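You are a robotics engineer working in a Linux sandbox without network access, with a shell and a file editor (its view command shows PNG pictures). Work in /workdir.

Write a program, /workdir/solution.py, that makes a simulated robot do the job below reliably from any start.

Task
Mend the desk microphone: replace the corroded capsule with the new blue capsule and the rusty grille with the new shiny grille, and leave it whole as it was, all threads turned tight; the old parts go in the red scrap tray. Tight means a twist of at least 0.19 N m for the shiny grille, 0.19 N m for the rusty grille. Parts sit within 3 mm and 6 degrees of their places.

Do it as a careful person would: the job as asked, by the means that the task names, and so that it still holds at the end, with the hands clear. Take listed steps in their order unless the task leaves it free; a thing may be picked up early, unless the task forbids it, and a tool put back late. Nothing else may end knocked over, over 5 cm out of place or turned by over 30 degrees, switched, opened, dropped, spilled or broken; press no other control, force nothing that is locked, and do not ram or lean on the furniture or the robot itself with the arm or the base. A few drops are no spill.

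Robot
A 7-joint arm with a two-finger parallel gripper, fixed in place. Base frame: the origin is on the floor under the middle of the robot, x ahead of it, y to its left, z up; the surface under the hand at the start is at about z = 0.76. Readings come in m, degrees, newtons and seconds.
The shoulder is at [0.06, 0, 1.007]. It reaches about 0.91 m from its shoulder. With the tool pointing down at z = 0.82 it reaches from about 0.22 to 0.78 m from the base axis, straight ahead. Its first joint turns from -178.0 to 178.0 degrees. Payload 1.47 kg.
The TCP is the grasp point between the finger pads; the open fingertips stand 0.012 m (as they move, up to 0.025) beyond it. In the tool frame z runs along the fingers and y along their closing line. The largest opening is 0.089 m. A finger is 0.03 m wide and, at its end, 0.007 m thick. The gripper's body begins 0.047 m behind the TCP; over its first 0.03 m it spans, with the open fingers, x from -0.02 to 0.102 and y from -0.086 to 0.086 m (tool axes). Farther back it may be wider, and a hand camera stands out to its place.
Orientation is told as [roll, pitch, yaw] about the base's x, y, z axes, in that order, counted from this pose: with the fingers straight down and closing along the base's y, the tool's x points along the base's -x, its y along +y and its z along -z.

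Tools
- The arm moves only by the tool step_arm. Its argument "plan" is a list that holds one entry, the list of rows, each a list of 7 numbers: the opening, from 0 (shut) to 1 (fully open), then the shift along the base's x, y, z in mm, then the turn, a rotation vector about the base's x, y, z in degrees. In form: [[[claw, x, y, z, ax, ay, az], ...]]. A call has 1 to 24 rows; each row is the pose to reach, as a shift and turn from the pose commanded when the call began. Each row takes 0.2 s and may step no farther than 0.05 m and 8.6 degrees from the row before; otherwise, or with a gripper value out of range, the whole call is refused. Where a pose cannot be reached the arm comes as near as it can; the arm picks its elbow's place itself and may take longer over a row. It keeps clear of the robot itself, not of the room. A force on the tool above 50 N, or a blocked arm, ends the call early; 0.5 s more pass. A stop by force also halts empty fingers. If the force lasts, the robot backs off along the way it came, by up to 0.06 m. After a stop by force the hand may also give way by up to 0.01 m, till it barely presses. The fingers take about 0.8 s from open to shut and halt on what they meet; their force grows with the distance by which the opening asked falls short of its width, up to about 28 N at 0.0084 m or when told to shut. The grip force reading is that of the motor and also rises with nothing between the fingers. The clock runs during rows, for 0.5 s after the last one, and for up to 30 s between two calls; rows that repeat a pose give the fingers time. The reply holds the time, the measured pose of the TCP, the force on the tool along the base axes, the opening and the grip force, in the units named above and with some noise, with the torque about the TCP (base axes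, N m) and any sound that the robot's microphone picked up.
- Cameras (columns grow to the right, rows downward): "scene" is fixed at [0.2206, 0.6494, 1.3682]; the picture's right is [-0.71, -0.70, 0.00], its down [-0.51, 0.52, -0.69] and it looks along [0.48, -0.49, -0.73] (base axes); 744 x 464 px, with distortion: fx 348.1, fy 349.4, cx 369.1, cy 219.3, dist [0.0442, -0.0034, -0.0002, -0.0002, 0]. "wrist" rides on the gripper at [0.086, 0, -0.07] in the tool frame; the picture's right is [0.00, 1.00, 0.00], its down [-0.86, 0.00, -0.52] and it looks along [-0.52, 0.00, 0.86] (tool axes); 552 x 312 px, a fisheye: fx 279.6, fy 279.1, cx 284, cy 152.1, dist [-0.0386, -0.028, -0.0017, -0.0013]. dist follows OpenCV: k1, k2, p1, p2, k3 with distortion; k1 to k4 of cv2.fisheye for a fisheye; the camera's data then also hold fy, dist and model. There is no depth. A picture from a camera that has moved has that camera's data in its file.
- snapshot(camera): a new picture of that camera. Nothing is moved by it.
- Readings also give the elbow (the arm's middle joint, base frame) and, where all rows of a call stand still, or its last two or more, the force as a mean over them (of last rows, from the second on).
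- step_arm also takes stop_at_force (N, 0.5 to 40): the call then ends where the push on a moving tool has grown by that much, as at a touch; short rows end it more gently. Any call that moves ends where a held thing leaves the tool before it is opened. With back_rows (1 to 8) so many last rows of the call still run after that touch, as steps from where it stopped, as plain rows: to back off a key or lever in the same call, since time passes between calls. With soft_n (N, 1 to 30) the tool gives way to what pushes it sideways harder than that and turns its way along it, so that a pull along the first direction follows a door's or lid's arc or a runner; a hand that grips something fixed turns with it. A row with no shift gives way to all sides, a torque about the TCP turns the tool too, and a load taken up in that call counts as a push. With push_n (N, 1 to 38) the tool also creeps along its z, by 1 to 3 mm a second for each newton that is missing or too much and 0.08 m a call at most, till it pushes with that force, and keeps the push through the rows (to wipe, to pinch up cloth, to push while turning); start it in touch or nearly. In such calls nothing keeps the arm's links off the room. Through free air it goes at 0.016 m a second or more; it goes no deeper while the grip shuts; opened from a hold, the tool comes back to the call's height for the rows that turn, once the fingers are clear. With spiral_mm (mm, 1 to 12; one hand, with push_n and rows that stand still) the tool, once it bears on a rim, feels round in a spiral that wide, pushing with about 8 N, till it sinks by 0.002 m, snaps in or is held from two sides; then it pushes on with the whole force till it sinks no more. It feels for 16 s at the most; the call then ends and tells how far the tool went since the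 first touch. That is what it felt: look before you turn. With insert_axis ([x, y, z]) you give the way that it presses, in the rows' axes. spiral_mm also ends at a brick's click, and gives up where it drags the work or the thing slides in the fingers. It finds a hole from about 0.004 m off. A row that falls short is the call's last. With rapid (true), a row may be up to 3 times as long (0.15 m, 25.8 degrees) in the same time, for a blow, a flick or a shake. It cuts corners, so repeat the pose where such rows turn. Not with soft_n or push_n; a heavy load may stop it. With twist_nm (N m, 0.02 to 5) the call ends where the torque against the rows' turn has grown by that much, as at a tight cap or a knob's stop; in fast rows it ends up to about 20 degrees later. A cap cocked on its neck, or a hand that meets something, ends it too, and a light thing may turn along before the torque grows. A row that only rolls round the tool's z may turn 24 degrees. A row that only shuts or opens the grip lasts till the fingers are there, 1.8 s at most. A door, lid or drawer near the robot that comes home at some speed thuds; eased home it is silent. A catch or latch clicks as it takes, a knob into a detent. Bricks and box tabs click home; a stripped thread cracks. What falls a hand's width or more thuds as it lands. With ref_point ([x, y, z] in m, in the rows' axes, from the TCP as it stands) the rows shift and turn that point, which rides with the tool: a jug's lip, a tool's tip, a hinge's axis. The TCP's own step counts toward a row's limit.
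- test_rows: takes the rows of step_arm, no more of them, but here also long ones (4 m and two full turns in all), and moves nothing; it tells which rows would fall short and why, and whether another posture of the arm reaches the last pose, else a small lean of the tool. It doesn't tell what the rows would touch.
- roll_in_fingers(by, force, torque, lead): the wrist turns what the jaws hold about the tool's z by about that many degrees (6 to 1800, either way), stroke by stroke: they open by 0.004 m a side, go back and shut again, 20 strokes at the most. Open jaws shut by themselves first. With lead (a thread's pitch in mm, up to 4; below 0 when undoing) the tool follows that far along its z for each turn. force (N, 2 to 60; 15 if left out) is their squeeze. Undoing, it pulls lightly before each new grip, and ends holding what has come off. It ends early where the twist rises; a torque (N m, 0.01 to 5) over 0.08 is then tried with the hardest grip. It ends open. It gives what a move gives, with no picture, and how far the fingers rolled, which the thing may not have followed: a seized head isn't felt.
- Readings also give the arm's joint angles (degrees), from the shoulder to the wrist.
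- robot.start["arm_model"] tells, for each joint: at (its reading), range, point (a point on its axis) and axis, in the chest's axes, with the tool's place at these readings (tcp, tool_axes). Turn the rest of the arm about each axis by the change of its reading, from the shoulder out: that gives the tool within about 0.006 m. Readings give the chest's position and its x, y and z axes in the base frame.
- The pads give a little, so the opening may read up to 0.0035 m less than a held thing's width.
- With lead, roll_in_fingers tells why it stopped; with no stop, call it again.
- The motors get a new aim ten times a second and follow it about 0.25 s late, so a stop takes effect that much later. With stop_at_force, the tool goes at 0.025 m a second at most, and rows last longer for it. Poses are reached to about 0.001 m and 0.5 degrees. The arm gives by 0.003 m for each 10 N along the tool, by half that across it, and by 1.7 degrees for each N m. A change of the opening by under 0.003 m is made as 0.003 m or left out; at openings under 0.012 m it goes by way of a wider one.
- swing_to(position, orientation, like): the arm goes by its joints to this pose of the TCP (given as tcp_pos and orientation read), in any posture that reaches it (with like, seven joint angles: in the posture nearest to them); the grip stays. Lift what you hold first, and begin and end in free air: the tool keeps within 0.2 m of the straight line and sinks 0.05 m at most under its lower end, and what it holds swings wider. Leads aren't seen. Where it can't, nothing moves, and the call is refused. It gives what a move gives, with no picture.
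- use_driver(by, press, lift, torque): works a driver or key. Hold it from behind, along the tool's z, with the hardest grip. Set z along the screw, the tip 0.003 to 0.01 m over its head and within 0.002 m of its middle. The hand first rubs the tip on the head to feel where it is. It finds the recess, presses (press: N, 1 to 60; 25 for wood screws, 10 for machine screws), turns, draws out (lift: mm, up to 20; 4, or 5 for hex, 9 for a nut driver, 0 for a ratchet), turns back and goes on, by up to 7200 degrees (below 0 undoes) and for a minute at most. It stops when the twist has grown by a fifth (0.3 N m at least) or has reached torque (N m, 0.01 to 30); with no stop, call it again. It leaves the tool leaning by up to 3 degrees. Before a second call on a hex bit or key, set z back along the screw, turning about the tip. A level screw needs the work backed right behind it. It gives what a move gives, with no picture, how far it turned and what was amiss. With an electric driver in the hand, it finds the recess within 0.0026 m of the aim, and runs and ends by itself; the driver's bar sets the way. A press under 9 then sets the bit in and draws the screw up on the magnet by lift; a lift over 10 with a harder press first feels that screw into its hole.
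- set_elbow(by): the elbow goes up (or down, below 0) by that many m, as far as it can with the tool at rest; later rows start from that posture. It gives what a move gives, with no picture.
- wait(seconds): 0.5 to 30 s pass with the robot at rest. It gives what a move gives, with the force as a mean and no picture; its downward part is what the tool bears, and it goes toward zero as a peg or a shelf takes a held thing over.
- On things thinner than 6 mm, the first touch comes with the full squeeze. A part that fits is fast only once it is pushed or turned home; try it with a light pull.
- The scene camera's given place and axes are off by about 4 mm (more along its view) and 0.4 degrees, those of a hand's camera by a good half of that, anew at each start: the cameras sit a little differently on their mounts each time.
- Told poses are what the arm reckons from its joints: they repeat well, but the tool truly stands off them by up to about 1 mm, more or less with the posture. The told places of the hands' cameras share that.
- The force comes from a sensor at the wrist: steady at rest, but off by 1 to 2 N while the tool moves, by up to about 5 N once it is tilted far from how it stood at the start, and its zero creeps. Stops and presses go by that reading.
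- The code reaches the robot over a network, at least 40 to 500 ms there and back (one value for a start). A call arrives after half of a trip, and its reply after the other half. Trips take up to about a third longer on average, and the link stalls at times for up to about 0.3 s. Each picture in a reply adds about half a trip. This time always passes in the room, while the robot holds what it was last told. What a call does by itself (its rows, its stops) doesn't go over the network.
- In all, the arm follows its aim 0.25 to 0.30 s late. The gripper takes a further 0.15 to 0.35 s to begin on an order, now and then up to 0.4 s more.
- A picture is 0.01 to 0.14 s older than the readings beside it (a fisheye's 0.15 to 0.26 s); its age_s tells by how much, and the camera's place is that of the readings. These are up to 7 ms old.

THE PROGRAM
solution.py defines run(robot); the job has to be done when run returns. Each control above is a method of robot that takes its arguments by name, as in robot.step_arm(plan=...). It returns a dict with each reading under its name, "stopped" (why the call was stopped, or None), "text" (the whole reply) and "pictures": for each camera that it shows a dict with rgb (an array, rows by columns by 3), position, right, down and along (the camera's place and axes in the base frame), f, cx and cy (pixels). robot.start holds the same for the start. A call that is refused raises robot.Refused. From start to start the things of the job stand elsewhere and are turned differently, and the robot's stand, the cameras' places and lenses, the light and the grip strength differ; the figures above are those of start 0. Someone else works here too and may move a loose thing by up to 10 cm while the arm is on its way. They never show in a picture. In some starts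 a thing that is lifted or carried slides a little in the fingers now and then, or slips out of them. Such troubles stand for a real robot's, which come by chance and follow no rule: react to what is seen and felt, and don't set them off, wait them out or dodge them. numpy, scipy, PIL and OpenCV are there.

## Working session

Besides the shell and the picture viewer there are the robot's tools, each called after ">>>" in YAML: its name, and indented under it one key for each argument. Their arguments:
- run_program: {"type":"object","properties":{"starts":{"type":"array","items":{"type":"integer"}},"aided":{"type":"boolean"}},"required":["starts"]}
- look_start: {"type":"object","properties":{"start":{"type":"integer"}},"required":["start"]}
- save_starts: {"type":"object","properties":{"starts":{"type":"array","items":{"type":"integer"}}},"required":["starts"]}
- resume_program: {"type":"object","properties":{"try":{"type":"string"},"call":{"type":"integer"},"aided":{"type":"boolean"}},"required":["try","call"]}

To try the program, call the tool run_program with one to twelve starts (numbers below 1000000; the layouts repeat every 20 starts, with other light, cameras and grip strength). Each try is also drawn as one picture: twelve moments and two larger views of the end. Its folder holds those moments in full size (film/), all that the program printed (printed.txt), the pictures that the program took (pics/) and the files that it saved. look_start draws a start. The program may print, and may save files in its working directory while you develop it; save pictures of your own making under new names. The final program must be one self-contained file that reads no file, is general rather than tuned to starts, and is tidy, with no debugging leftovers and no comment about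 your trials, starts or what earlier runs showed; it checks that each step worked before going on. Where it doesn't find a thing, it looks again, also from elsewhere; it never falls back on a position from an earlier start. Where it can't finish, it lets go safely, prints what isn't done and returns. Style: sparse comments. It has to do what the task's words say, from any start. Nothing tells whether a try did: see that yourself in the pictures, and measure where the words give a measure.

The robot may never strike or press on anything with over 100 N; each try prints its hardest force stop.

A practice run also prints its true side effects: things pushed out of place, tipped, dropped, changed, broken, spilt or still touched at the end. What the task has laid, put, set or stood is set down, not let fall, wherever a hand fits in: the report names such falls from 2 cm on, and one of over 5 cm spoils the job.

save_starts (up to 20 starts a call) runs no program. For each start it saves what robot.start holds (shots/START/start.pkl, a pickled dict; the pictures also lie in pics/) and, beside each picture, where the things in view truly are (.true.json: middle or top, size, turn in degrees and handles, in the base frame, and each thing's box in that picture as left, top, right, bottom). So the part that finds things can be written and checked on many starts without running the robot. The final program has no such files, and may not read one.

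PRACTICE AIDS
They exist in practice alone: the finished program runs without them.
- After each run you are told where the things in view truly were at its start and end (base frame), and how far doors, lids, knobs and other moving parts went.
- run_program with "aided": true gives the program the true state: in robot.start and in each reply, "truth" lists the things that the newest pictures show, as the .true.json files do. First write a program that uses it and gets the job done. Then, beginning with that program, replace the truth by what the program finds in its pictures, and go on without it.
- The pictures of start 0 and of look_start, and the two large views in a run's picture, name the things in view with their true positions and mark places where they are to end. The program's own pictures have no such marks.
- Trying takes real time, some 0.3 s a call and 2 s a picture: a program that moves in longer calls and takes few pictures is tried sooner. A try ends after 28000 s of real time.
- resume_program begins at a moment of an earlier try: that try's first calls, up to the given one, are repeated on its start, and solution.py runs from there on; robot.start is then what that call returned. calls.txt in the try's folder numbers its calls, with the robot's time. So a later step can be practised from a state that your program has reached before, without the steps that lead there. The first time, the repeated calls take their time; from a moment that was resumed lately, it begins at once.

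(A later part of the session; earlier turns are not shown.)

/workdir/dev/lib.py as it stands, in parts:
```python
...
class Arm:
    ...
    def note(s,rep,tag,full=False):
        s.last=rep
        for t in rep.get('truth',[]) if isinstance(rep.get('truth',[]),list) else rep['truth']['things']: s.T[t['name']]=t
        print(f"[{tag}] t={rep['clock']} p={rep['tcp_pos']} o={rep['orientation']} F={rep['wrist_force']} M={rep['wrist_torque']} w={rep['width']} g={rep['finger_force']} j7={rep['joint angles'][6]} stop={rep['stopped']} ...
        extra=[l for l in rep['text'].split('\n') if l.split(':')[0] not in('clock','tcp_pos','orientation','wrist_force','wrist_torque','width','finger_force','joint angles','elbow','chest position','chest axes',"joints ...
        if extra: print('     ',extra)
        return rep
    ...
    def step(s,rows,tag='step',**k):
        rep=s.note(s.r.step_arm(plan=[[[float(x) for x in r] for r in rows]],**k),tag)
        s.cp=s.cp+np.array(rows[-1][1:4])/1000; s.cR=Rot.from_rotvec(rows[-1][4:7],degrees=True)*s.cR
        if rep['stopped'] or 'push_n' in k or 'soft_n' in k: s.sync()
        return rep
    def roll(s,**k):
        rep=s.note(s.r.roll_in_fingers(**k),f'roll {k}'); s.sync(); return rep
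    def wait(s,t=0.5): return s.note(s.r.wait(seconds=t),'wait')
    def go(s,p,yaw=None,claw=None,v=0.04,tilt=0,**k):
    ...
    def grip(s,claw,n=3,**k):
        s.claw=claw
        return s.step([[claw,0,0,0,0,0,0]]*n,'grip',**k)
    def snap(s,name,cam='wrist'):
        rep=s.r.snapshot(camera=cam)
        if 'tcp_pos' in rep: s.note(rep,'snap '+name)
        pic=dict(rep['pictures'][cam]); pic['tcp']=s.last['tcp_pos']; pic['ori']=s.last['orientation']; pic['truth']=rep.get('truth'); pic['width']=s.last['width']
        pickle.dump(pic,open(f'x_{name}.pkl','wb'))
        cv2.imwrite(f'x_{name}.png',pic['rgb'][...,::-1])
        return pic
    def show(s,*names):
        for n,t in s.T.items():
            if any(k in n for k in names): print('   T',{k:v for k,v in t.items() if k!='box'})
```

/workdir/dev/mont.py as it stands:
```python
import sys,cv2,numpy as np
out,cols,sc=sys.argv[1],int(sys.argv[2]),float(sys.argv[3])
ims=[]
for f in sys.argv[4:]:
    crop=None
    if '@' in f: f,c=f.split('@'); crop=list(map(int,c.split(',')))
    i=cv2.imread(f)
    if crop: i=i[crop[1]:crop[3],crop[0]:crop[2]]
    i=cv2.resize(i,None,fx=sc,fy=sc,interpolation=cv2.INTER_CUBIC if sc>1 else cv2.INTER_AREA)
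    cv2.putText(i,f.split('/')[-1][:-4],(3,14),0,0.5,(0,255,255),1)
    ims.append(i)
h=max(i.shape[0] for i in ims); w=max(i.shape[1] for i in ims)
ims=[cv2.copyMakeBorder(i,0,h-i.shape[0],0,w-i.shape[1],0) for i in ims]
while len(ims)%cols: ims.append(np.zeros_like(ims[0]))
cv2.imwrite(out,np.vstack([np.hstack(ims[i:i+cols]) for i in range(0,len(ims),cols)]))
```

View /tmp/a.png

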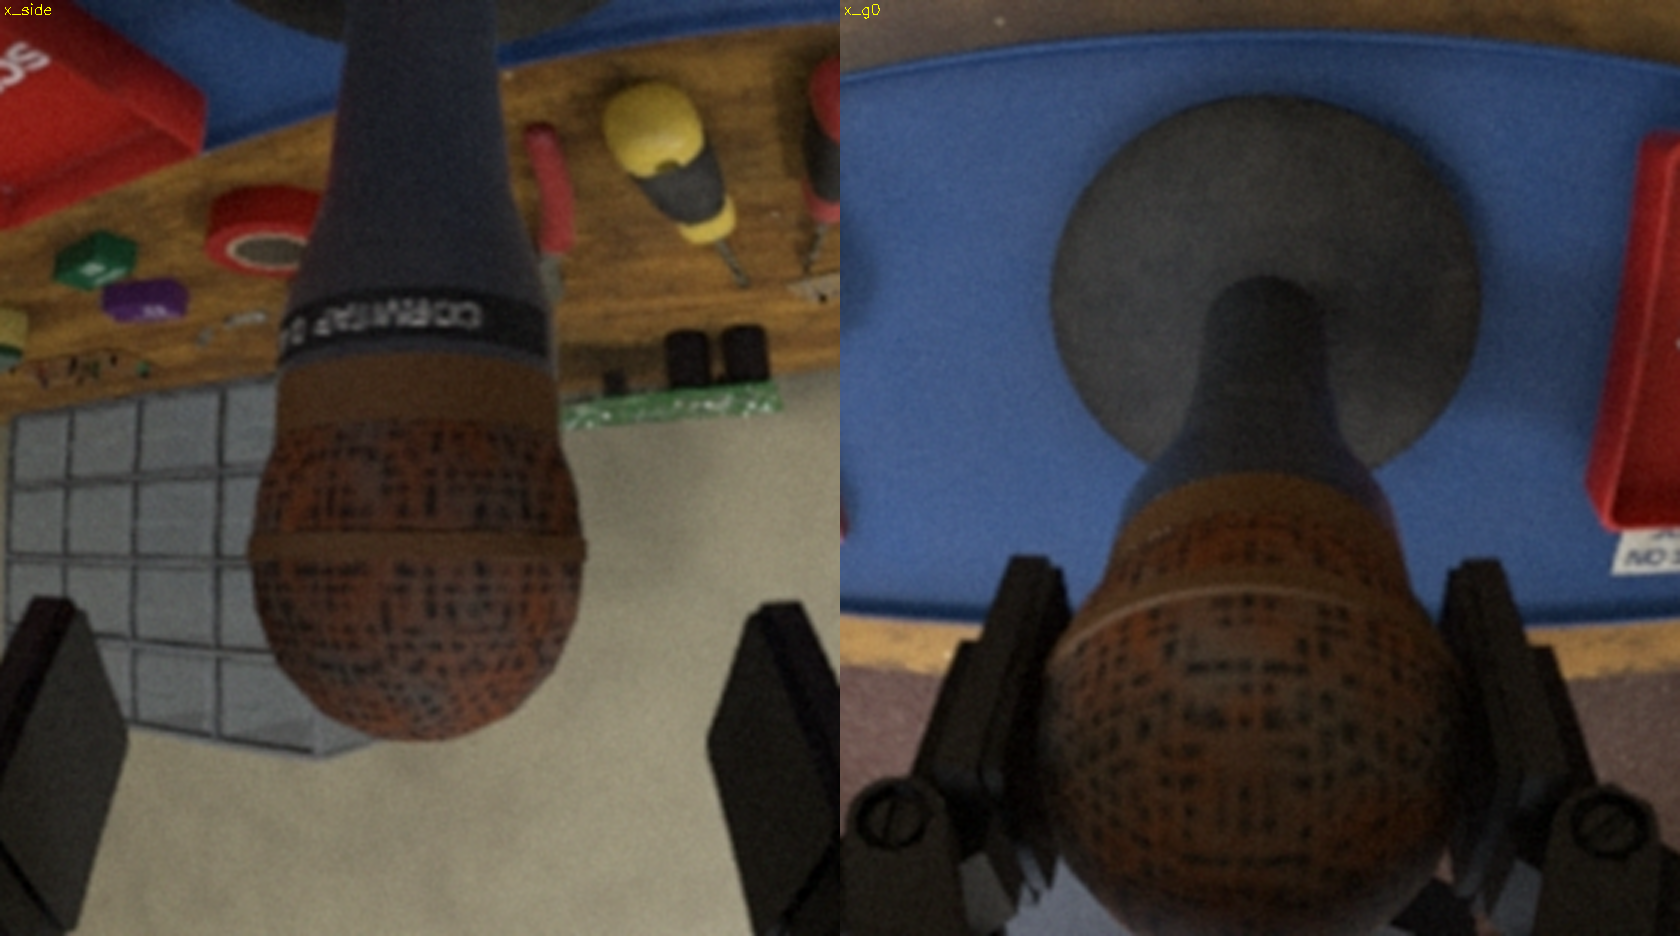

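```bash
cd /workdir; cat dev/lib.py - > solution.py <<'E'
def run(robot):
    a=Arm(robot)
    mic=np.array([0.4112,0.341,0.922])
    a.go([mic[0],mic[1],0.924],-135)
    for i in range(8):
        r=a.roll(by=-360,force=30,lead=-1.5); a.snap('g1'); a.show('rusty grille','desk m')
        if r['finger_force']>3: break
    a.grip(0,1); a.wait()
    a.go(a.cp+[0,0,0.02],stop_at_force=5); a.wait(); a.snap('g2'); a.show('')
    a.go(a.cp+[0,0,0.05],stop_at_force=5); a.wait(); a.snap('g3'); a.snap('sc','scene'); a.show('')
E
```

```text
(no output)
```

>>> resume_program:
  try: "003_start0"
  call: 17
  aided: true

```text
start 0: the program ran to its end; ended at 162 s after 14 calls; force stops 0; side effects: mic grille old is still touched; picture: runs/004_start0/film.png
truly, at the start (base frame, m): blue capsule middle [0.242, 0.419, 0.781], turned -45.0 degrees; shiny grille middle [0.309, 0.472, 0.794], turned -45.0 degrees; rusty grille middle [0.411, 0.341, 0.922], turned -45.0 degrees; mic scrap top [0.523, 0.224, 0.769], turned -45.0 degrees; desk microphone middle [0.411, 0.341, 0.833], turned -45.0 degrees; microphone job tray middle [0.396, 0.325, 0.767], turned -45.0 degrees; red scrap tray middle [0.523, 0.224, 0.777], turned -45.0 degrees; flat screwdriver middle [0.541, 0.52, 0.775], turned 50.0 degrees; cross screwdriver middle [0.495, 0.552, 0.775], turned 39.0 degrees; pliers middle [0.599, 0.447, 0.768], turned 35.0 degrees; insulating tape middle [0.629, 0.347, 0.769], turned -45.0 degrees
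truly, at the end (base frame, m): pop filter middle [0.411, 0.341, 0.918], turned -45.0 degrees; blue capsule middle [0.242, 0.419, 0.781], turned -45.0 degrees; shiny grille middle [0.309, 0.472, 0.794], turned -45.0 degrees; rusty grille middle [0.412, 0.341, 1.0], turned 108.0 degrees; mic scrap top [0.523, 0.224, 0.769], turned -45.0 degrees; desk microphone middle [0.411, 0.341, 0.833], turned -45.0 degrees; microphone job tray middle [0.396, 0.325, 0.767], turned -45.0 degrees; red scrap tray middle [0.523, 0.224, 0.777], turned -45.0 degrees; flat screwdriver middle [0.541, 0.52, 0.775], turned 50.0 degrees; pliers middle [0.599, 0.447, 0.768], turned 35.0 degrees; cross screwdriver middle [0.495, 0.552, 0.775], turned 39.0 degrees; insulating tape middle [0.629, 0.347, 0.769], turned -45.0 degrees; block battery middle [0.687, 0.261, 0.768], turned -35.0 degrees; insulating tape middle [0.693, 0.396, 0.769], turned -45.0 degrees; steel parts dish middle [0.353, 0.665, 0.781], turned -45.0 degrees; block battery middle [0.743, 0.289, 0.768], turned -65.0 degrees
.0543 g=27.6 j7=-150.5 stop=None
[wait] t=161.7 p=[0.4109, 0.3409, 1.0019] o=[-0.1, 0.0, 15.8] F=[0.3, -0.1, 0.1] M=[0.01, 0.05, -0.02] w=0.0543 g=28.0 j7=-150.5 stop=None
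      ['mean force: [0.3, -0.12, 0.0]']
   T {'name': 'blue capsule', 'centre': [0.242, 0.419, 0.781], 'size': [0.024, 0.024, 0.03], 'yaw': -45.0, 'tilt': 0, 'foot_top_z': [0.766, 0.796]}
   T {'name': 'shiny grille', 'centre': [0.309, 0.472, 0.794], 'size': [0.055, 0.055, 0.058], 'yaw': -45.0, 'tilt': 0, 'foot_top_z': [0.765, 0.823]}
   T {'name': 'rusty grille', 'centre': [0.412, 0.341, 1.0], 'size': [0.055, 0.055, 0.058], 'yaw': 108.0, 'tilt': 1, 'foot_top_z': [0.971, 1.03]}
   T {'name': 'mic scrap', 'top': [0.523, 0.224, 0.769], 'size': [0.109, 0.119], 'yaw': -45.0}
   T {'name': 'desk microphone', 'centre': [0.411, 0.341, 0.833], 'size': [0.12, 0.12, 0.137], 'yaw': -45.0, 'tilt': 0, 'foot_top_z': [0.765, 0.902]}
   T {'name': 'microphone job tray', 'centre': [0.396, 0.325, 0.767], 'size': [0.46, 0.2, 0.014], 'yaw': -45.0, 'tilt': 0, 'foot_top_z': [0.76, 0.774]}
   T {'name': 'red scrap tray', 'centre': [0.523, 0.224, 0.777], 'size': [0.115, 0.125, 0.024], 'yaw': -45.0, 'tilt': 0, 'foot_top_z': [0.765, 0.789]}
   T {'name': 'flat screwdriver', 'centre': [0.541, 0.52, 0.775], 'size': [0.214, 0.034, 0.031], 'yaw': 50.0, 'tilt': 0, 'foot_top_z': [0.76, 0.791], 'handles': [[0.502, 0.474, 0.775]]}
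   T {'name': 'pliers', 'centre': [0.599, 0.447, 0.768], 'size': [0.173, 0.04, 0.016], 'yaw': 35.0, 'tilt': 1, 'foot_top_z': [0.758, 0.777], 'handles': [[0.561, 0.43, 0.767]]}
   T {'name': 'cross screwdriver', 'centre': [0.495, 0.552, 0.775], 'size': [0.204, 0.034, 0.031], 'yaw': 39.0, 'tilt': 0, 'foot_top_z': [0.76, 0.791], 'handles': [[0.451, 0.516, 0.775]]}
   T {'name': 'insulating tape', 'centre': [0.693, 0.396, 0.769], 'size': [0.062, 0.062, 0.019], 'yaw': -45.0, 'tilt': 0, 'foot_top_z': [0.76, 0.779]}
   T {'name': 'block battery', 'centre': [0.743, 0.289, 0.768], 'size': [0.049, 0.026, 0.017], 'yaw': -65.0, 'tilt': 0, 'foot_top_z': [0.76, 0.777]}
   T {'name': 'steel parts dish', 'centre': [0.353, 0.665, 0.781], 'size': [0.15, 0.146, 0.042], 'yaw': -45.0, 'tilt': 0, 'foot_top_z': [0.76, 0.802]}
   T {'name': 'old timer board', 'centre': [0.583, 0.654, 0.764], 'size': [0.06, 0.04, 0.009], 'yaw': -20.0, 'tilt': 0, 'foot_top_z': [0.76, 0.769]}
   T {'name': 'pop filter', 'centre': [0.411, 0.341, 0.918], 'size': [0.036, 0.036, 0.032], 'yaw': -45.0, 'tilt': 0, 'foot_top_z': [0.902, 0.934]}
```

```bash
cd /workdir/runs/004_start0; grep -v "^   T" printed.txt; grep -E "rusty|corro" printed.txt; cat calls.txt | tail -15; python3 ../../dev/mont.py /tmp/a.png 3 2 x_g2.png@140,0,420,312 x_g3.png@140,0,420,312 x_sc.png@280,100,560,412
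```

```text
[start] t=91.4 p=[0.4113, 0.341, 0.9251] o=[-0.7, -0.7, -135.1] F=[0.4, -0.1, 0.6] M=[0.0, 0.06, 0.0] w=0.0672 g=0.1 j7=-0.2 stop=None
      ['mean force: [0.4, -0.16, 0.63]', 'fingers rolled: -360.0', 'strokes: 4']
[go] t=92.3 p=[0.411, 0.3412, 0.9242] o=[-0.2, -0.2, -135.1] F=[0.2, -0.2, 0.7] M=[0.03, 0.04, -0.01] w=0.0672 g=0.1 j7=0.2 stop=None
[roll {'by': -360, 'force': 30, 'lead': -1.5}] t=130.4 p=[0.4113, 0.3416, 0.9258] o=[-0.4, -0.1, -134.9] F=[0.4, 0.0, 0.4] M=[0.0, 0.06, -0.01] w=0.0672 g=0.1 j7=0.2 stop=None
      ['mean force: [0.36, -0.08, 0.5]', 'fingers rolled: -360.0', 'strokes: 4']
[roll {'by': -360, 'force': 30, 'lead': -1.5}] t=153.2 p=[0.411, 0.3414, 0.9322] o=[-0.3, 0.4, 15.8] F=[0.0, -0.1, 0.0] M=[0.02, 0.0, -0.01] w=0.0543 g=27.4 j7=-148.8 stop=it has come off its thread and is still held
      ['fingers rolled: -330.0', 'strokes: 3', 'stopped: it has come off its thread and is still held']
[grip] t=154.1 p=[0.411, 0.3413, 0.932] o=[-0.3, 0.4, 15.8] F=[0.0, -0.1, 0.0] M=[0.01, 0.01, -0.01] w=0.0543 g=27.6 j7=-148.8 stop=None
      ['mean force: [0.04, -0.08, 0.0]']
[wait] t=155.2 p=[0.411, 0.3413, 0.932] o=[-0.3, 0.4, 15.8] F=[0.0, -0.1, 0.0] M=[0.01, 0.01, -0.01] w=0.0543 g=27.2 j7=-148.8 stop=None
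      ['mean force: [0.04, -0.07, 0.03]']
[go] t=156.7 p=[0.4109, 0.3417, 0.952] o=[-0.1, 0.0, 15.8] F=[0.2, -0.2, 0.0] M=[0.02, 0.04, -0.01] w=0.0543 g=27.7 j7=-149.4 stop=None
[wait] t=157.8 p=[0.4109, 0.3417, 0.9518] o=[-0.1, 0.0, 15.8] F=[0.1, -0.2, 0.0] M=[0.03, 0.03, -0.01] w=0.0543 g=27.7 j7=-149.4 stop=None
      ['mean force: [0.13, -0.18, -0.03]']
[go] t=160.7 p=[0.4109, 0.3409, 1.0023] o=[-0.1, 0.0, 15.8] F=[0.3, -0.2, 0.0] M=[0.01, 0.05, -0.02] w=0.0543 g=27.6 j7=-150.5 stop=None
[wait] t=161.7 p=[0.4109, 0.3409, 1.0019] o=[-0.1, 0.0, 15.8] F=[0.3, -0.1, 0.1] M=[0.01, 0.05, -0.02] w=0.0543 g=28.0 j7=-150.5 stop=None
      ['mean force: [0.3, -0.12, 0.0]']
   T {'name': 'rusty grille', 'centre': [0.411, 0.341, 0.925], 'size': [0.055, 0.055, 0.058], 'yaw': 137.0, 'tilt': 0, 'foot_top_z': [0.896, 0.954]}
   T {'name': 'rusty grille', 'centre': [0.412, 0.341, 0.93], 'size': [0.055, 0.055, 0.058], 'yaw': 108.0, 'tilt': 1, 'foot_top_z': [0.901, 0.96]}
   T {'name': 'rusty grille', 'centre': [0.411, 0.342, 0.95], 'size': [0.055, 0.055, 0.058], 'yaw': 108.0, 'tilt': 1, 'foot_top_z': [0.921, 0.98]}
   T {'name': 'rusty grille', 'centre': [0.412, 0.341, 1.0], 'size': [0.055, 0.055, 0.058], 'yaw': 108.0, 'tilt': 1, 'foot_top_z': [0.971, 1.03]}
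17 91.4 s roll_in_fingers
18 92.3 s step_arm
19 130.4 s roll_in_fingers
20 130.5 s snapshot
21 153.2 s roll_in_fingers
22 153.3 s snapshot
23 154.1 s step_arm
24 155.2 s wait
25 156.7 s step_arm
26 157.8 s wait
27 157.8 s snapshot
28 160.7 s step_arm
29 161.7 s wait
30 161.8 s snapshot
31 161.9 s snapshot
```

View /tmp/a.png

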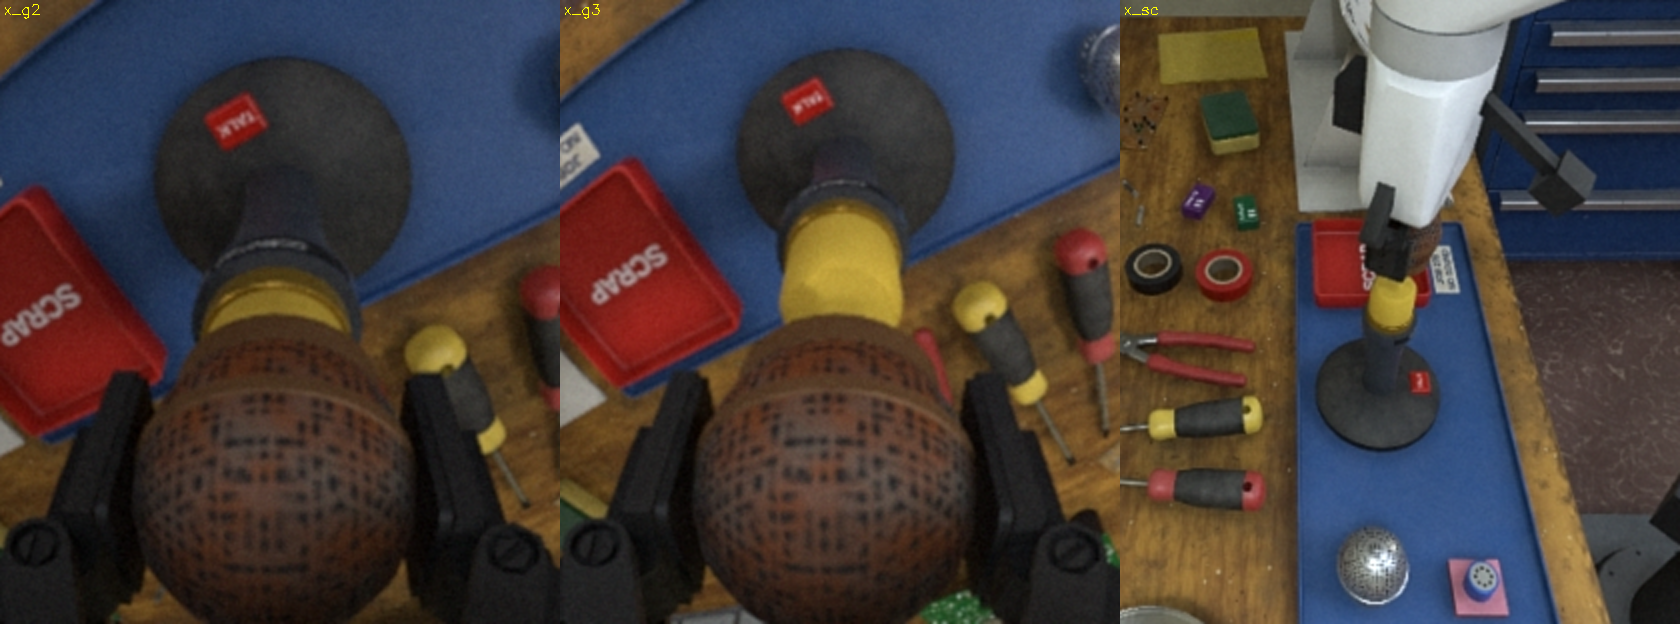

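```bash
cd /workdir; cat dev/lib.py - > solution.py <<'E'
def run(robot):
    a=Arm(robot)
    mic=np.array([0.4112,0.341,0]); Z=np.array([0,0,1.])
    u=np.array([.7071,-.7071,0]); v=np.array([.7071,.7071,0])
    tray=np.array([0.523,0.224,0])
    a.go(mic+1.02*Z,-135)
    g=tray-0.005*u+0.026*v
    a.go(g+1.0*Z,-135); a.go(g+0.82*Z,-135); a.snap('t0'); a.snap('sc','scene')
    a.go(g+0.79*Z,-135,stop_at_force=3); a.wait()
    a.grip(0.065/0.089,1); a.show('rusty')
    a.go(g+1.0*Z,-135)
    a.go(mic+1.0*Z,-135,claw=1)
    a.go(mic+0.96*Z,-135); a.snap('f0')
    a.go(mic+0.96*Z,-45); a.snap('f1')
    a.go(mic+0.96*Z,-225); a.snap('f2')
    a.go(mic+0.96*Z,-135,claw=0.5)
    a.go(mic+0.932*Z,-135)
    for w in(0.039,0.036,0.033):
        a.grip(w/0.089,1)
    a.snap('f3')
    a.go(mic+0.942*Z,-135,v=0.002); a.snap('f4'); a.show('pop','corr')
    a.go(mic+0.99*Z,-135,v=0.005); a.snap('f5'); a.show('pop','corr')
    pk=mic-0.105*u-0.055*v
    a.go(pk+0.99*Z,-225)
    a.go(pk+0.81*Z,-225)
    a.go(pk+0.785*Z,-225,stop_at_force=1.5,v=0.002); a.wait(); a.show('pop')
    a.grip(0.046/0.089,1); a.show('pop')
    a.go(pk+0.85*Z,-225); a.snap('p0')
    a.go(pk+0.99*Z,-225)
    a.go(mic+0.99*Z,-225,claw=1)
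    a.go(mic+0.95*Z,-225); a.snap('c0')
    a.go(mic+0.95*Z,-45); a.snap('c1')
    a.go(mic+0.95*Z,-135); a.snap('c2'); a.show('pop','corr','rusty','desk m')
E
```

```text
(no output)
```

>>> resume_program:
  try: "004_start0"
  call: 29
  aided: true

```text
start 0: the program ran to its end; ended at 226 s after 43 calls; force stops 0; side effects: none; picture: runs/005_start0/film.png
truly, at the start (base frame, m): blue capsule middle [0.242, 0.419, 0.781], turned -45.0 degrees; shiny grille middle [0.309, 0.472, 0.794], turned -45.0 degrees; rusty grille middle [0.411, 0.341, 0.922], turned -45.0 degrees; mic scrap top [0.523, 0.224, 0.769], turned -45.0 degrees; desk microphone middle [0.411, 0.341, 0.833], turned -45.0 degrees; microphone job tray middle [0.396, 0.325, 0.767], turned -45.0 degrees; red scrap tray middle [0.523, 0.224, 0.777], turned -45.0 degrees; flat screwdriver middle [0.541, 0.52, 0.775], turned 50.0 degrees; cross screwdriver middle [0.495, 0.552, 0.775], turned 39.0 degrees; pliers middle [0.599, 0.447, 0.768], turned 35.0 degrees; insulating tape middle [0.629, 0.347, 0.769], turned -45.0 degrees
truly, at the end (base frame, m): pop filter middle [0.298, 0.376, 0.781], turned -135.0 degrees; blue capsule middle [0.242, 0.419, 0.781], turned -45.0 degrees; shiny grille middle [0.309, 0.472, 0.794], turned -45.0 degrees; corroded capsule middle [0.411, 0.341, 0.909], turned -45.0 degrees; rusty grille middle [0.538, 0.246, 0.798], turned -43.0 degrees; mic scrap top [0.523, 0.224, 0.769], turned -45.0 degrees; desk microphone middle [0.411, 0.341, 0.833], turned -45.0 degrees; microphone job tray middle [0.396, 0.325, 0.767], turned -45.0 degrees; red scrap tray middle [0.523, 0.224, 0.777], turned -45.0 degrees; flat screwdriver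 middle [0.541, 0.52, 0.775], turned 50.0 degrees; pliers middle [0.599, 0.447, 0.768], turned 35.0 degrees; cross screwdriver middle [0.495, 0.552, 0.775], turned 39.0 degrees; insulating tape middle [0.629, 0.347, 0.769], turned -45.0 degrees; block battery middle [0.687, 0.261, 0.768], turned -35.0 degrees; insulating tape middle [0.693, 0.396, 0.769], turned -45.0 degrees; steel parts dish middle [0.353, 0.665, 0.781], turned -45.0 degrees
j7=111.7 stop=stopped in row 10: the force on the tool changed by as much as was asked; the commanded pose now lies on the row's line, as far along as the tool got
      ["stopped in row 10: the force on the tool changed by as much as was asked; the commanded pose now lies on the row's line, as far along as the tool got"]
[wait] t=209.6 p=[0.2977, 0.3764, 0.795] o=[-0.1, 0.1, 134.8] F=[0.4, -0.2, 1.1] M=[0.03, 0.07, 0.0] w=0.036 g=17.2 j7=111.7 stop=None
      ['mean force: [0.35, -0.15, 1.14]']
   T {'name': 'pop filter', 'centre': [0.298, 0.376, 0.781], 'size': [0.036, 0.036, 0.032], 'yaw': -135.0, 'tilt': 0, 'foot_top_z': [0.765, 0.797]}
[grip] t=210.8 p=[0.2977, 0.3764, 0.795] o=[-0.1, 0.1, 134.8] F=[0.4, -0.2, 1.0] M=[0.03, 0.06, 0.0] w=0.046 g=0.0 j7=111.7 stop=None
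      ['mean force: [0.33, -0.18, 1.06]']
   T {'name': 'pop filter', 'centre': [0.298, 0.376, 0.781], 'size': [0.036, 0.036, 0.032], 'yaw': -135.0, 'tilt': 0, 'foot_top_z': [0.765, 0.797]}
[go] t=212.0 p=[0.2979, 0.3768, 0.8504] o=[-0.1, 0.1, 135.3] F=[0.7, -0.2, 0.7] M=[0.02, 0.1, 0.0] w=0.046 g=0.0 j7=105.9 stop=None
[go] t=213.7 p=[0.2976, 0.3762, 0.9902] o=[-0.1, 0.0, 135.3] F=[0.3, -0.2, 0.8] M=[0.02, 0.05, -0.01] w=0.046 g=0.0 j7=99.7 stop=None
[go] t=215.6 p=[0.4113, 0.3407, 0.9902] o=[0.0, 0.0, 135.3] F=[0.2, 0.0, 0.7] M=[-0.01, 0.03, -0.01] w=0.0888 g=0.1 j7=89.9 stop=None
[go] t=216.7 p=[0.4113, 0.3408, 0.95] o=[0.0, 0.0, 135.3] F=[0.2, 0.0, 0.8] M=[0.0, 0.02, 0.0] w=0.0888 g=0.0 j7=90.7 stop=None
[go] t=221.6 p=[0.4109, 0.3414, 0.9501] o=[0.1, 0.1, -68.2] F=[0.2, -0.2, 0.9] M=[0.03, 0.04, -0.01] w=0.0888 g=0.1 j7=-65.4 stop=None
[go] t=223.0 p=[0.4111, 0.3412, 0.9502] o=[0.1, 0.1, -44.7] F=[0.2, -0.2, 0.7] M=[0.03, 0.03, 0.0] w=0.0888 g=0.0 j7=-88.8 stop=None
[go] t=226.3 p=[0.4109, 0.3414, 0.9498] o=[0.0, 0.1, -135.0] F=[0.2, 0.1, 0.9] M=[-0.02, 0.03, 0.0] w=0.0888 g=0.0 j7=1.2 stop=None
   T {'name': 'rusty grille', 'centre': [0.538, 0.246, 0.798], 'size': [0.055, 0.055, 0.058], 'yaw': -43.0, 'tilt': 0, 'foot_top_z': [0.769, 0.827]}
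   T {'name': 'desk microphone', 'centre': [0.411, 0.341, 0.833], 'size': [0.12, 0.12, 0.137], 'yaw': -45.0, 'tilt': 0, 'foot_top_z': [0.765, 0.902]}
   T {'name': 'pop filter', 'centre': [0.298, 0.376, 0.781], 'size': [0.036, 0.036, 0.032], 'yaw': -135.0, 'tilt': 0, 'foot_top_z': [0.765, 0.797]}
   T {'name': 'corroded capsule', 'centre': [0.411, 0.341, 0.909], 'size': [0.024, 0.024, 0.03], 'yaw': -45.0, 'tilt': 0, 'foot_top_z': [0.894, 0.924]}
```

```bash
cd /workdir/runs/005_start0; cut -c1-190 printed.txt | head -46; cat calls.txt | tail -2; python3 ../../dev/mont.py /tmp/a.png 4 1.5 x_sc.png@280,50,560,362 x_{t0,f0,f3,f5,p0,c0,c2}.png@140,0,420,312
```

```text
[start] t=161.7 p=[0.411, 0.3408, 1.0017] o=[-0.1, 0.0, 15.8] F=[0.3, -0.1, 0.1] M=[0.01, 0.05, -0.02] w=0.0543 g=27.8 j7=-150.5 stop=None
      ['mean force: [0.3, -0.12, 0.0]']
[go] t=166.3 p=[0.4115, 0.3413, 1.0199] o=[0.1, 0.0, -135.1] F=[0.3, -0.2, 0.4] M=[0.04, 0.05, 0.0] w=0.0543 g=27.2 j7=0.1 stop=None
[go] t=168.0 p=[0.5378, 0.2462, 1.0003] o=[0.1, 0.0, -135.0] F=[0.3, -0.2, 0.4] M=[0.03, 0.05, 0.0] w=0.0543 g=27.8 j7=-15.2 stop=None
[go] t=169.8 p=[0.5376, 0.2462, 0.82] o=[0.1, 0.0, -135.0] F=[0.4, -0.4, 0.0] M=[0.06, 0.07, 0.0] w=0.0543 g=27.7 j7=-11.9 stop=None
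[go] t=171.8 p=[0.5382, 0.2463, 0.7999] o=[0.1, 0.0, -135.0] F=[-0.2, -0.6, 1.3] M=[0.03, 0.04, 0.01] w=0.0543 g=27.5 j7=-11.4 stop=stopped in row 1: the force on the tool changed by as much
      ["stopped in row 1: the force on the tool changed by as much as was asked; the commanded pose now lies on the row's line, as far along as the tool got"]
[wait] t=172.9 p=[0.5383, 0.2465, 0.7999] o=[0.1, 0.0, -135.0] F=[0.0, -0.4, 0.8] M=[0.03, 0.03, 0.0] w=0.0543 g=26.7 j7=-11.4 stop=None
      ['mean force: [-0.1, -0.45, 0.9]']
[grip] t=174.1 p=[0.5383, 0.2465, 0.7999] o=[0.1, 0.0, -135.0] F=[0.1, -0.2, 0.6] M=[0.01, 0.01, 0.0] w=0.0653 g=0.0 j7=-11.4 stop=None
      ['mean force: [0.06, -0.25, 0.63]']
   T {'name': 'rusty grille', 'centre': [0.538, 0.246, 0.798], 'size': [0.055, 0.055, 0.058], 'yaw': -43.0, 'tilt': 0, 'foot_top_z': [0.769, 0.827]}
[go] t=176.0 p=[0.5376, 0.2461, 1.0001] o=[0.1, 0.0, -135.0] F=[0.5, -0.2, 0.6] M=[0.02, 0.09, -0.01] w=0.0653 g=0.0 j7=-15.2 stop=None
[go] t=177.6 p=[0.4108, 0.3415, 1.0001] o=[0.2, 0.0, -135.0] F=[0.0, -0.2, 0.7] M=[0.02, 0.01, 0.0] w=0.0888 g=0.1 j7=0.2 stop=None
[go] t=178.8 p=[0.4108, 0.3414, 0.9596] o=[0.1, 0.0, -135.0] F=[0.0, -0.4, 0.7] M=[0.05, 0.0, 0.0] w=0.0888 g=0.1 j7=0.8 stop=None
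[go] t=182.1 p=[0.4106, 0.3417, 0.9597] o=[0.2, 0.0, -44.9] F=[0.4, -0.1, 0.7] M=[0.01, 0.07, -0.01] w=0.0888 g=0.0 j7=-89.1 stop=None
[go] t=187.0 p=[0.4111, 0.341, 0.9595] o=[0.2, -0.1, 158.4] F=[0.1, -0.4, 0.8] M=[0.06, 0.02, -0.01] w=0.0888 g=0.0 j7=67.1 stop=None
[go] t=188.4 p=[0.4105, 0.3416, 0.9594] o=[0.2, 0.0, 135.1] F=[0.3, -0.1, 0.5] M=[0.02, 0.05, -0.01] w=0.0888 g=0.0 j7=90.4 stop=None
[go] t=191.6 p=[0.4112, 0.3412, 0.9596] o=[0.2, 0.0, -135.0] F=[0.4, -0.2, 0.6] M=[0.02, 0.07, -0.01] w=0.0449 g=0.0 j7=0.9 stop=None
[go] t=192.6 p=[0.411, 0.3406, 0.9318] o=[0.2, 0.0, -135.2] F=[0.4, -0.2, 0.7] M=[0.03, 0.06, -0.01] w=0.0449 g=0.0 j7=1.6 stop=None
[grip] t=193.6 p=[0.4109, 0.3407, 0.9318] o=[0.2, 0.0, -135.2] F=[0.4, -0.1, 0.7] M=[0.02, 0.05, 0.0] w=0.0387 g=0.1 j7=1.6 stop=None
      ['mean force: [0.42, -0.18, 0.79]']
[grip] t=194.9 p=[0.4109, 0.3407, 0.9318] o=[0.2, 0.0, -135.2] F=[0.4, -0.1, 0.9] M=[0.03, 0.07, 0.0] w=0.036 g=0.2 j7=1.6 stop=None
      ['mean force: [0.4, -0.11, 0.79]']
[grip] t=196.2 p=[0.4109, 0.3407, 0.9319] o=[0.2, 0.0, -135.2] F=[0.6, -0.1, 1.1] M=[0.0, 0.08, -0.01] w=0.036 g=18.0 j7=1.6 stop=None
      ['mean force: [0.41, -0.05, 0.89]']
[go] t=198.1 p=[0.411, 0.3409, 0.9421] o=[0.2, 0.0, -135.2] F=[0.8, -0.1, -1.0] M=[-0.01, 0.1, -0.01] w=0.036 g=17.8 j7=1.3 stop=None
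   T {'name': 'pop filter', 'centre': [0.411, 0.341, 0.928], 'size': [0.036, 0.036, 0.032], 'yaw': -45.0, 'tilt': 0, 'foot_top_z': [0.912, 0.944]}
[go] t=201.0 p=[0.4107, 0.3411, 0.9901] o=[0.2, 0.0, -135.2] F=[0.3, -0.3, 0.5] M=[0.05, 0.04, -0.01] w=0.036 g=17.2 j7=0.5 stop=None
   T {'name': 'pop filter', 'centre': [0.411, 0.341, 0.976], 'size': [0.036, 0.036, 0.032], 'yaw': -45.0, 'tilt': 0, 'foot_top_z': [0.96, 0.992]}
[go] t=204.3 p=[0.2978, 0.3762, 0.9898] o=[-0.1, 0.1, 135.3] F=[0.7, 0.1, 0.8] M=[-0.01, 0.1, 0.0] w=0.036 g=17.9 j7=99.6 stop=None
[go] t=206.0 p=[0.297, 0.3764, 0.8093] o=[-0.1, 0.1, 134.8] F=[0.5, -0.2, 0.8] M=[0.03, 0.08, 0.0] w=0.036 g=17.8 j7=110.2 stop=None
[go] t=208.6 p=[0.2977, 0.3764, 0.795] o=[-0.1, 0.1, 134.8] F=[0.2, -0.3, 1.5] M=[0.02, 0.06, 0.0] w=0.036 g=17.5 j7=111.7 stop=stopped in row 10: the force on the tool changed by as much as
      ["stopped in row 10: the force on the tool changed by as much as was asked; the commanded pose now lies on the row's line, as far along as the tool got"]
[wait] t=209.6 p=[0.2977, 0.3764, 0.795] o=[-0.1, 0.1, 134.8] F=[0.4, -0.2, 1.1] M=[0.03, 0.07, 0.0] w=0.036 g=17.2 j7=111.7 stop=None
      ['mean force: [0.35, -0.15, 1.14]']
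   T {'name': 'pop filter', 'centre': [0.298, 0.376, 0.781], 'size': [0.036, 0.036, 0.032], 'yaw': -135.0, 'tilt': 0, 'foot_top_z': [0.765, 0.797]}
[grip] t=210.8 p=[0.2977, 0.3764, 0.795] o=[-0.1, 0.1, 134.8] F=[0.4, -0.2, 1.0] M=[0.03, 0.06, 0.0] w=0.046 g=0.0 j7=111.7 stop=None
      ['mean force: [0.33, -0.18, 1.06]']
   T {'name': 'pop filter', 'centre': [0.298, 0.376, 0.781], 'size': [0.036, 0.036, 0.032], 'yaw': -135.0, 'tilt': 0, 'foot_top_z': [0.765, 0.797]}
[go] t=212.0 p=[0.2979, 0.3768, 0.8504] o=[-0.1, 0.1, 135.3] F=[0.7, -0.2, 0.7] M=[0.02, 0.1, 0.0] w=0.046 g=0.0 j7=105.9 stop=None
[go] t=213.7 p=[0.2976, 0.3762, 0.9902] o=[-0.1, 0.0, 135.3] F=[0.3, -0.2, 0.8] M=[0.02, 0.05, -0.01] w=0.046 g=0.0 j7=99.7 stop=None
[go] t=215.6 p=[0.4113, 0.3407, 0.9902] o=[0.0, 0.0, 135.3] F=[0.2, 0.0, 0.7] M=[-0.01, 0.03, -0.01] w=0.0888 g=0.1 j7=89.9 stop=None
[go] t=216.7 p=[0.4113, 0.3408, 0.95] o=[0.0, 0.0, 135.3] F=[0.2, 0.0, 0.8] M=[0.0, 0.02, 0.0] w=0.0888 g=0.0 j7=90.7 stop=None
[go] t=221.6 p=[0.4109, 0.3414, 0.9501] o=[0.1, 0.1, -68.2] F=[0.2, -0.2, 0.9] M=[0.03, 0.04, -0.01] w=0.0888 g=0.1 j7=-65.4 stop=None
[go] t=223.0 p=[0.4111, 0.3412, 0.9502] o=[0.1, 0.1, -44.7] F=[0.2, -0.2, 0.7] M=[0.03, 0.03, 0.0] w=0.0888 g=0.0 j7=-88.8 stop=None
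71 226.3 s step_arm
72 226.3 s snapshot
```

View /tmp/a.png

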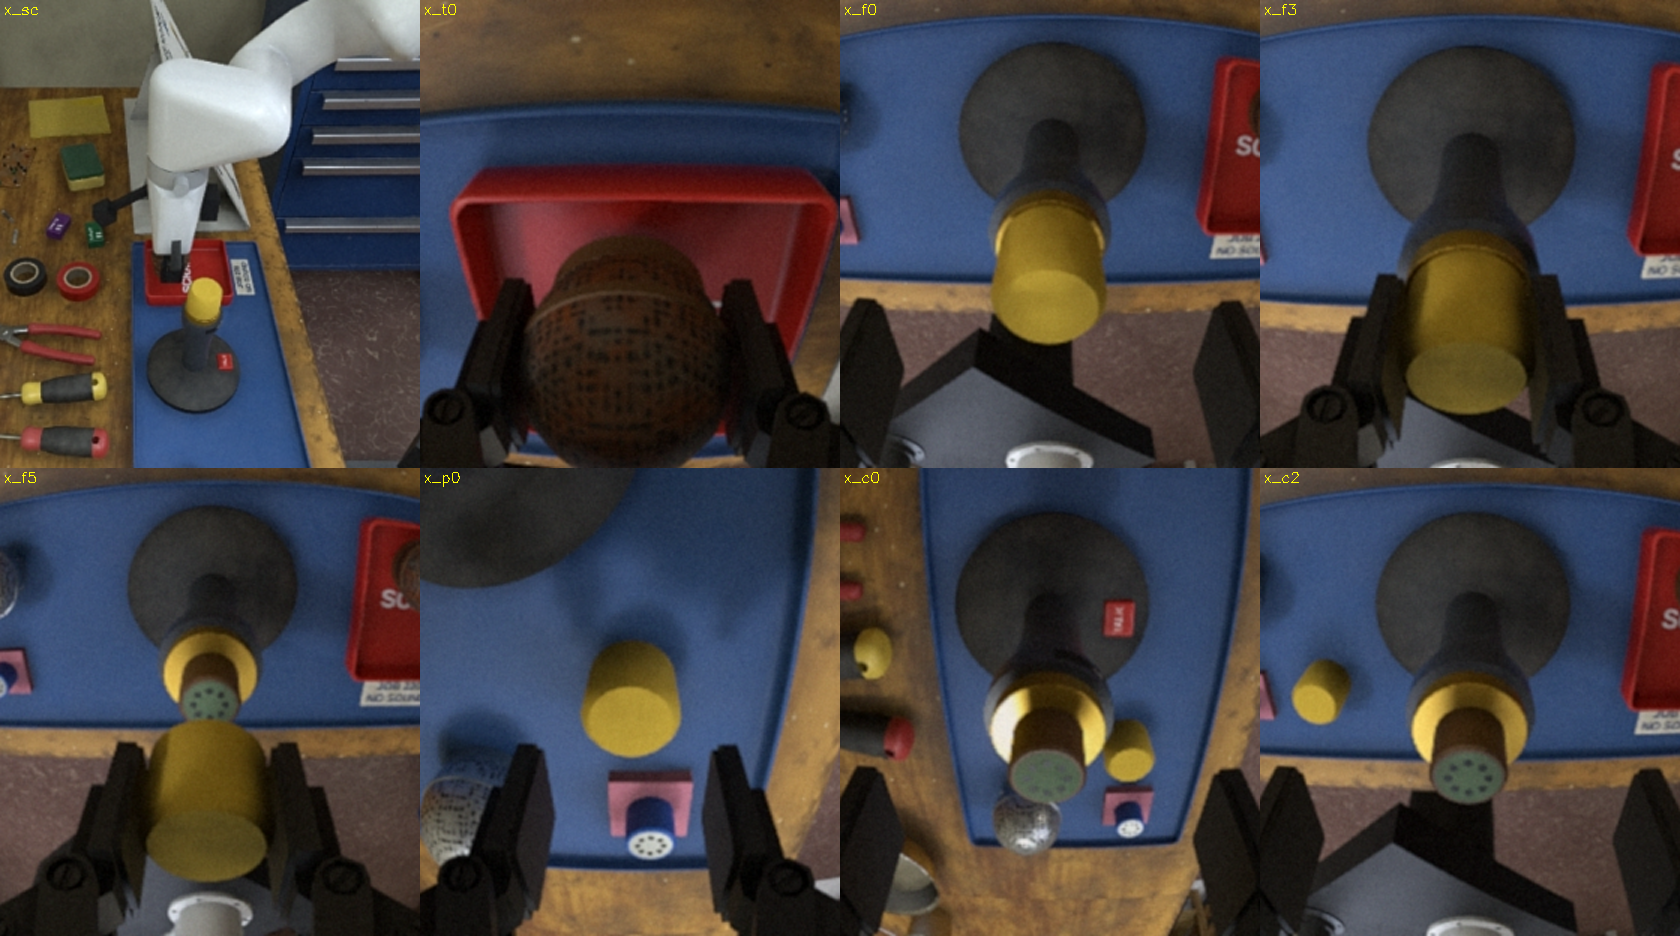

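```bash
cd /workdir; python3 - <<'E'
s=open('dev/lib.py').read()
s=s.replace("""        print(f"[{tag}] t""","""        if tag=='go' and not rep['stopped']: return rep
        print(f"[{tag}] t""").replace("if extra: print('     ',extra)","extra=[l for l in extra if not l.startswith(('stopped','mean f'))]\n        if extra: print('     ',extra)")
s=s.replace("stop={rep['stopped']}","stop={str(rep['stopped']).split('; the commanded')[0]}")
open('dev/lib.py','w').write(s)
E
cat dev/lib.py - > solution.py <<'E'
def run(robot):
    a=Arm(robot)
    mic=np.array([0.4112,0.341,0]); Z=np.array([0,0,1.])
    u=np.array([.7071,-.7071,0]); v=np.array([.7071,.7071,0])
    tray=np.array([0.523,0.224,0]); cap=np.array([0.242,0.419,0])
    a.go(mic+0.95*Z,-135,claw=0.4)
    a.go(mic+0.931*Z,-135)
    a.grip(0,1); a.snap('c3')
    for i in range(8):
        a.step([[0,0,0,1.5,0,0,0]]*2,'pull')
    a.show('corr','desk m')
    a.go(mic+0.98*Z,-135,v=0.01); a.snap('c4'); a.show('corr','desk m')
    g=tray-0.005*u-0.03*v
    a.go(g+0.98*Z,-135); a.go(g+0.82*Z,-135); a.snap('t0'); a.snap('sc','scene')
    a.go(g+0.79*Z,-135,stop_at_force=3); a.wait()
    a.grip(0.036/0.089,1); a.show('corr')
    a.go(g+0.88*Z,-135); a.snap('t1'); a.show('corr')
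    a.go(g+0.98*Z,-135)
    a.go(mic+0.98*Z,-135,claw=1)
    a.go(mic+0.93*Z,-135); a.snap('k0')
    a.go(mic+0.93*Z,-225); a.snap('k1')
    a.go(mic+0.93*Z,-45); a.snap('k2')
    a.go(mic+0.98*Z,-45)
    a.go(cap+0.98*Z,-45)
    a.go(cap+0.84*Z,-45,claw=0.4)
    a.go(cap+0.803*Z,-45)
    a.grip(0,1); a.snap('b0')
    for i in range(6):
        a.step([[0,0,0,2,0,0,0]]*2,'pull')
    a.go(cap+0.85*Z,-45); a.snap('b1'); a.show('blue')
    a.go(cap+0.98*Z,-45)
    a.go(mic+0.98*Z,-45); a.snap('b2'); a.snap('sc2','scene')
    a.go(mic+0.945*Z,-45); a.snap('b3'); a.wait(); a.show('blue','desk m')
E
```

```text
(no output)
```

>>> resume_program:
  try: "005_start0"
  call: 71
  aided: true

```text
start 0: the program ran to its end; ended at 282 s after 53 calls; force stops 0; side effects: mic capsule is still touched; picture: runs/006_start0/film.png
truly, at the start (base frame, m): blue capsule middle [0.242, 0.419, 0.781], turned -45.0 degrees; shiny grille middle [0.309, 0.472, 0.794], turned -45.0 degrees; rusty grille middle [0.411, 0.341, 0.922], turned -45.0 degrees; mic scrap top [0.523, 0.224, 0.769], turned -45.0 degrees; desk microphone middle [0.411, 0.341, 0.833], turned -45.0 degrees; microphone job tray middle [0.396, 0.325, 0.767], turned -45.0 degrees; red scrap tray middle [0.523, 0.224, 0.777], turned -45.0 degrees; flat screwdriver middle [0.541, 0.52, 0.775], turned 50.0 degrees; cross screwdriver middle [0.495, 0.552, 0.775], turned 39.0 degrees; pliers middle [0.599, 0.447, 0.768], turned 35.0 degrees; insulating tape middle [0.629, 0.347, 0.769], turned -45.0 degrees
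truly, at the end (base frame, m): pop filter middle [0.298, 0.376, 0.781], turned -135.0 degrees; blue capsule middle [0.411, 0.341, 0.923], turned -45.0 degrees; shiny grille middle [0.309, 0.472, 0.794], turned -45.0 degrees; corroded capsule middle [0.498, 0.205, 0.784], turned -45.0 degrees; rusty grille middle [0.538, 0.246, 0.798], turned -43.0 degrees; desk microphone middle [0.411, 0.341, 0.833], turned -45.0 degrees; microphone job tray middle [0.396, 0.325, 0.767], turned -45.0 degrees; red scrap tray middle [0.523, 0.224, 0.777], turned -45.0 degrees; flat screwdriver middle [0.541, 0.52, 0.775], turned 50.0 degrees; pliers middle [0.599, 0.447, 0.768], turned 35.0 degrees; cross screwdriver middle [0.495, 0.552, 0.775], turned 39.0 degrees; insulating tape middle [0.629, 0.347, 0.769], turned -45.0 degrees; block battery middle [0.687, 0.261, 0.768], turned -35.0 degrees; insulating tape middle [0.693, 0.396, 0.769], turned -45.0 degrees; steel parts dish middle [0.353, 0.665, 0.781], turned -45.0 degrees; block battery middle [0.743, 0.289, 0.768], turned -65.0 degrees
foot_top_z': [0.765, 0.902]}
   T {'name': 'corroded capsule', 'centre': [0.412, 0.341, 0.958], 'size': [0.024, 0.024, 0.03], 'yaw': -45.0, 'tilt': 2, 'foot_top_z': [0.943, 0.974]}
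[go] t=245.2 p=[0.4986, 0.206, 0.8064] o=[0.0, -0.4, -135.0] F=[-0.1, -0.2, 1.8] M=[0.01, 0.06, 0.0] w=0.0241 g=27.4 j7=-14.2 stop=stopped in row 1: the force on the tool changed by as much as was asked
[wait] t=246.3 p=[0.4988, 0.206, 0.8064] o=[0.0, -0.4, -135.0] F=[0.0, -0.2, 1.1] M=[0.04, 0.03, 0.0] w=0.0241 g=28.2 j7=-14.2 stop=None
[grip] t=247.4 p=[0.4988, 0.206, 0.8064] o=[0.0, -0.4, -135.0] F=[0.1, -0.2, 1.0] M=[0.03, 0.02, 0.01] w=0.0356 g=0.0 j7=-14.2 stop=None
   T {'name': 'corroded capsule', 'centre': [0.498, 0.205, 0.784], 'size': [0.024, 0.024, 0.03], 'yaw': -45.0, 'tilt': 0, 'foot_top_z': [0.769, 0.799]}
   T {'name': 'corroded capsule', 'centre': [0.498, 0.205, 0.784], 'size': [0.024, 0.024, 0.03], 'yaw': -45.0, 'tilt': 0, 'foot_top_z': [0.769, 0.799]}
[grip] t=269.6 p=[0.2418, 0.4192, 0.803] o=[-0.1, 0.1, -45.0] F=[1.1, 0.6, 1.0] M=[0.0, 0.05, 0.01] w=0.0241 g=27.8 j7=-56.8 stop=None
[pull] t=270.7 p=[0.2417, 0.4189, 0.8047] o=[-0.1, 0.1, -45.0] F=[0.9, 0.5, 0.2] M=[-0.01, 0.05, -0.01] w=0.0241 g=28.2 j7=-57.0 stop=None
[pull] t=271.6 p=[0.2419, 0.4189, 0.8068] o=[-0.2, 0.1, -45.0] F=[0.7, 0.0, 0.5] M=[0.0, 0.1, 0.01] w=0.0241 g=28.0 j7=-57.2 stop=None
[pull] t=272.6 p=[0.242, 0.4189, 0.8089] o=[-0.2, 0.1, -45.0] F=[0.5, -0.1, 0.6] M=[0.01, 0.08, 0.0] w=0.0241 g=28.2 j7=-57.5 stop=None
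[pull] t=273.6 p=[0.2418, 0.4189, 0.8108] o=[-0.1, 0.1, -45.0] F=[0.4, -0.2, 0.4] M=[0.03, 0.06, 0.0] w=0.0241 g=28.0 j7=-57.7 stop=None
[pull] t=274.6 p=[0.2416, 0.4189, 0.8129] o=[-0.1, 0.1, -45.0] F=[0.3, -0.2, 0.5] M=[0.03, 0.05, 0.01] w=0.0241 g=28.0 j7=-57.9 stop=None
[pull] t=275.6 p=[0.2423, 0.4197, 0.8149] o=[-0.1, 0.1, -45.0] F=[0.3, 0.0, 0.4] M=[-0.01, 0.05, 0.0] w=0.0241 g=27.9 j7=-58.2 stop=None
   T {'name': 'blue capsule', 'centre': [0.242, 0.419, 0.829], 'size': [0.024, 0.024, 0.03], 'yaw': -45.0, 'tilt': 0, 'foot_top_z': [0.814, 0.844]}
[wait] t=282.3 p=[0.4107, 0.3407, 0.945] o=[0.1, 0.2, -44.9] F=[0.6, -0.1, 0.4] M=[0.01, 0.09, 0.0] w=0.0241 g=27.7 j7=-88.7 stop=None
   T {'name': 'blue capsule', 'centre': [0.411, 0.341, 0.923], 'size': [0.024, 0.024, 0.03], 'yaw': -45.0, 'tilt': 1, 'foot_top_z': [0.908, 0.938]}
   T {'name': 'desk microphone', 'centre': [0.411, 0.341, 0.833], 'size': [0.12, 0.12, 0.137], 'yaw': -45.0, 'tilt': 0, 'foot_top_z': [0.765, 0.902]}
```

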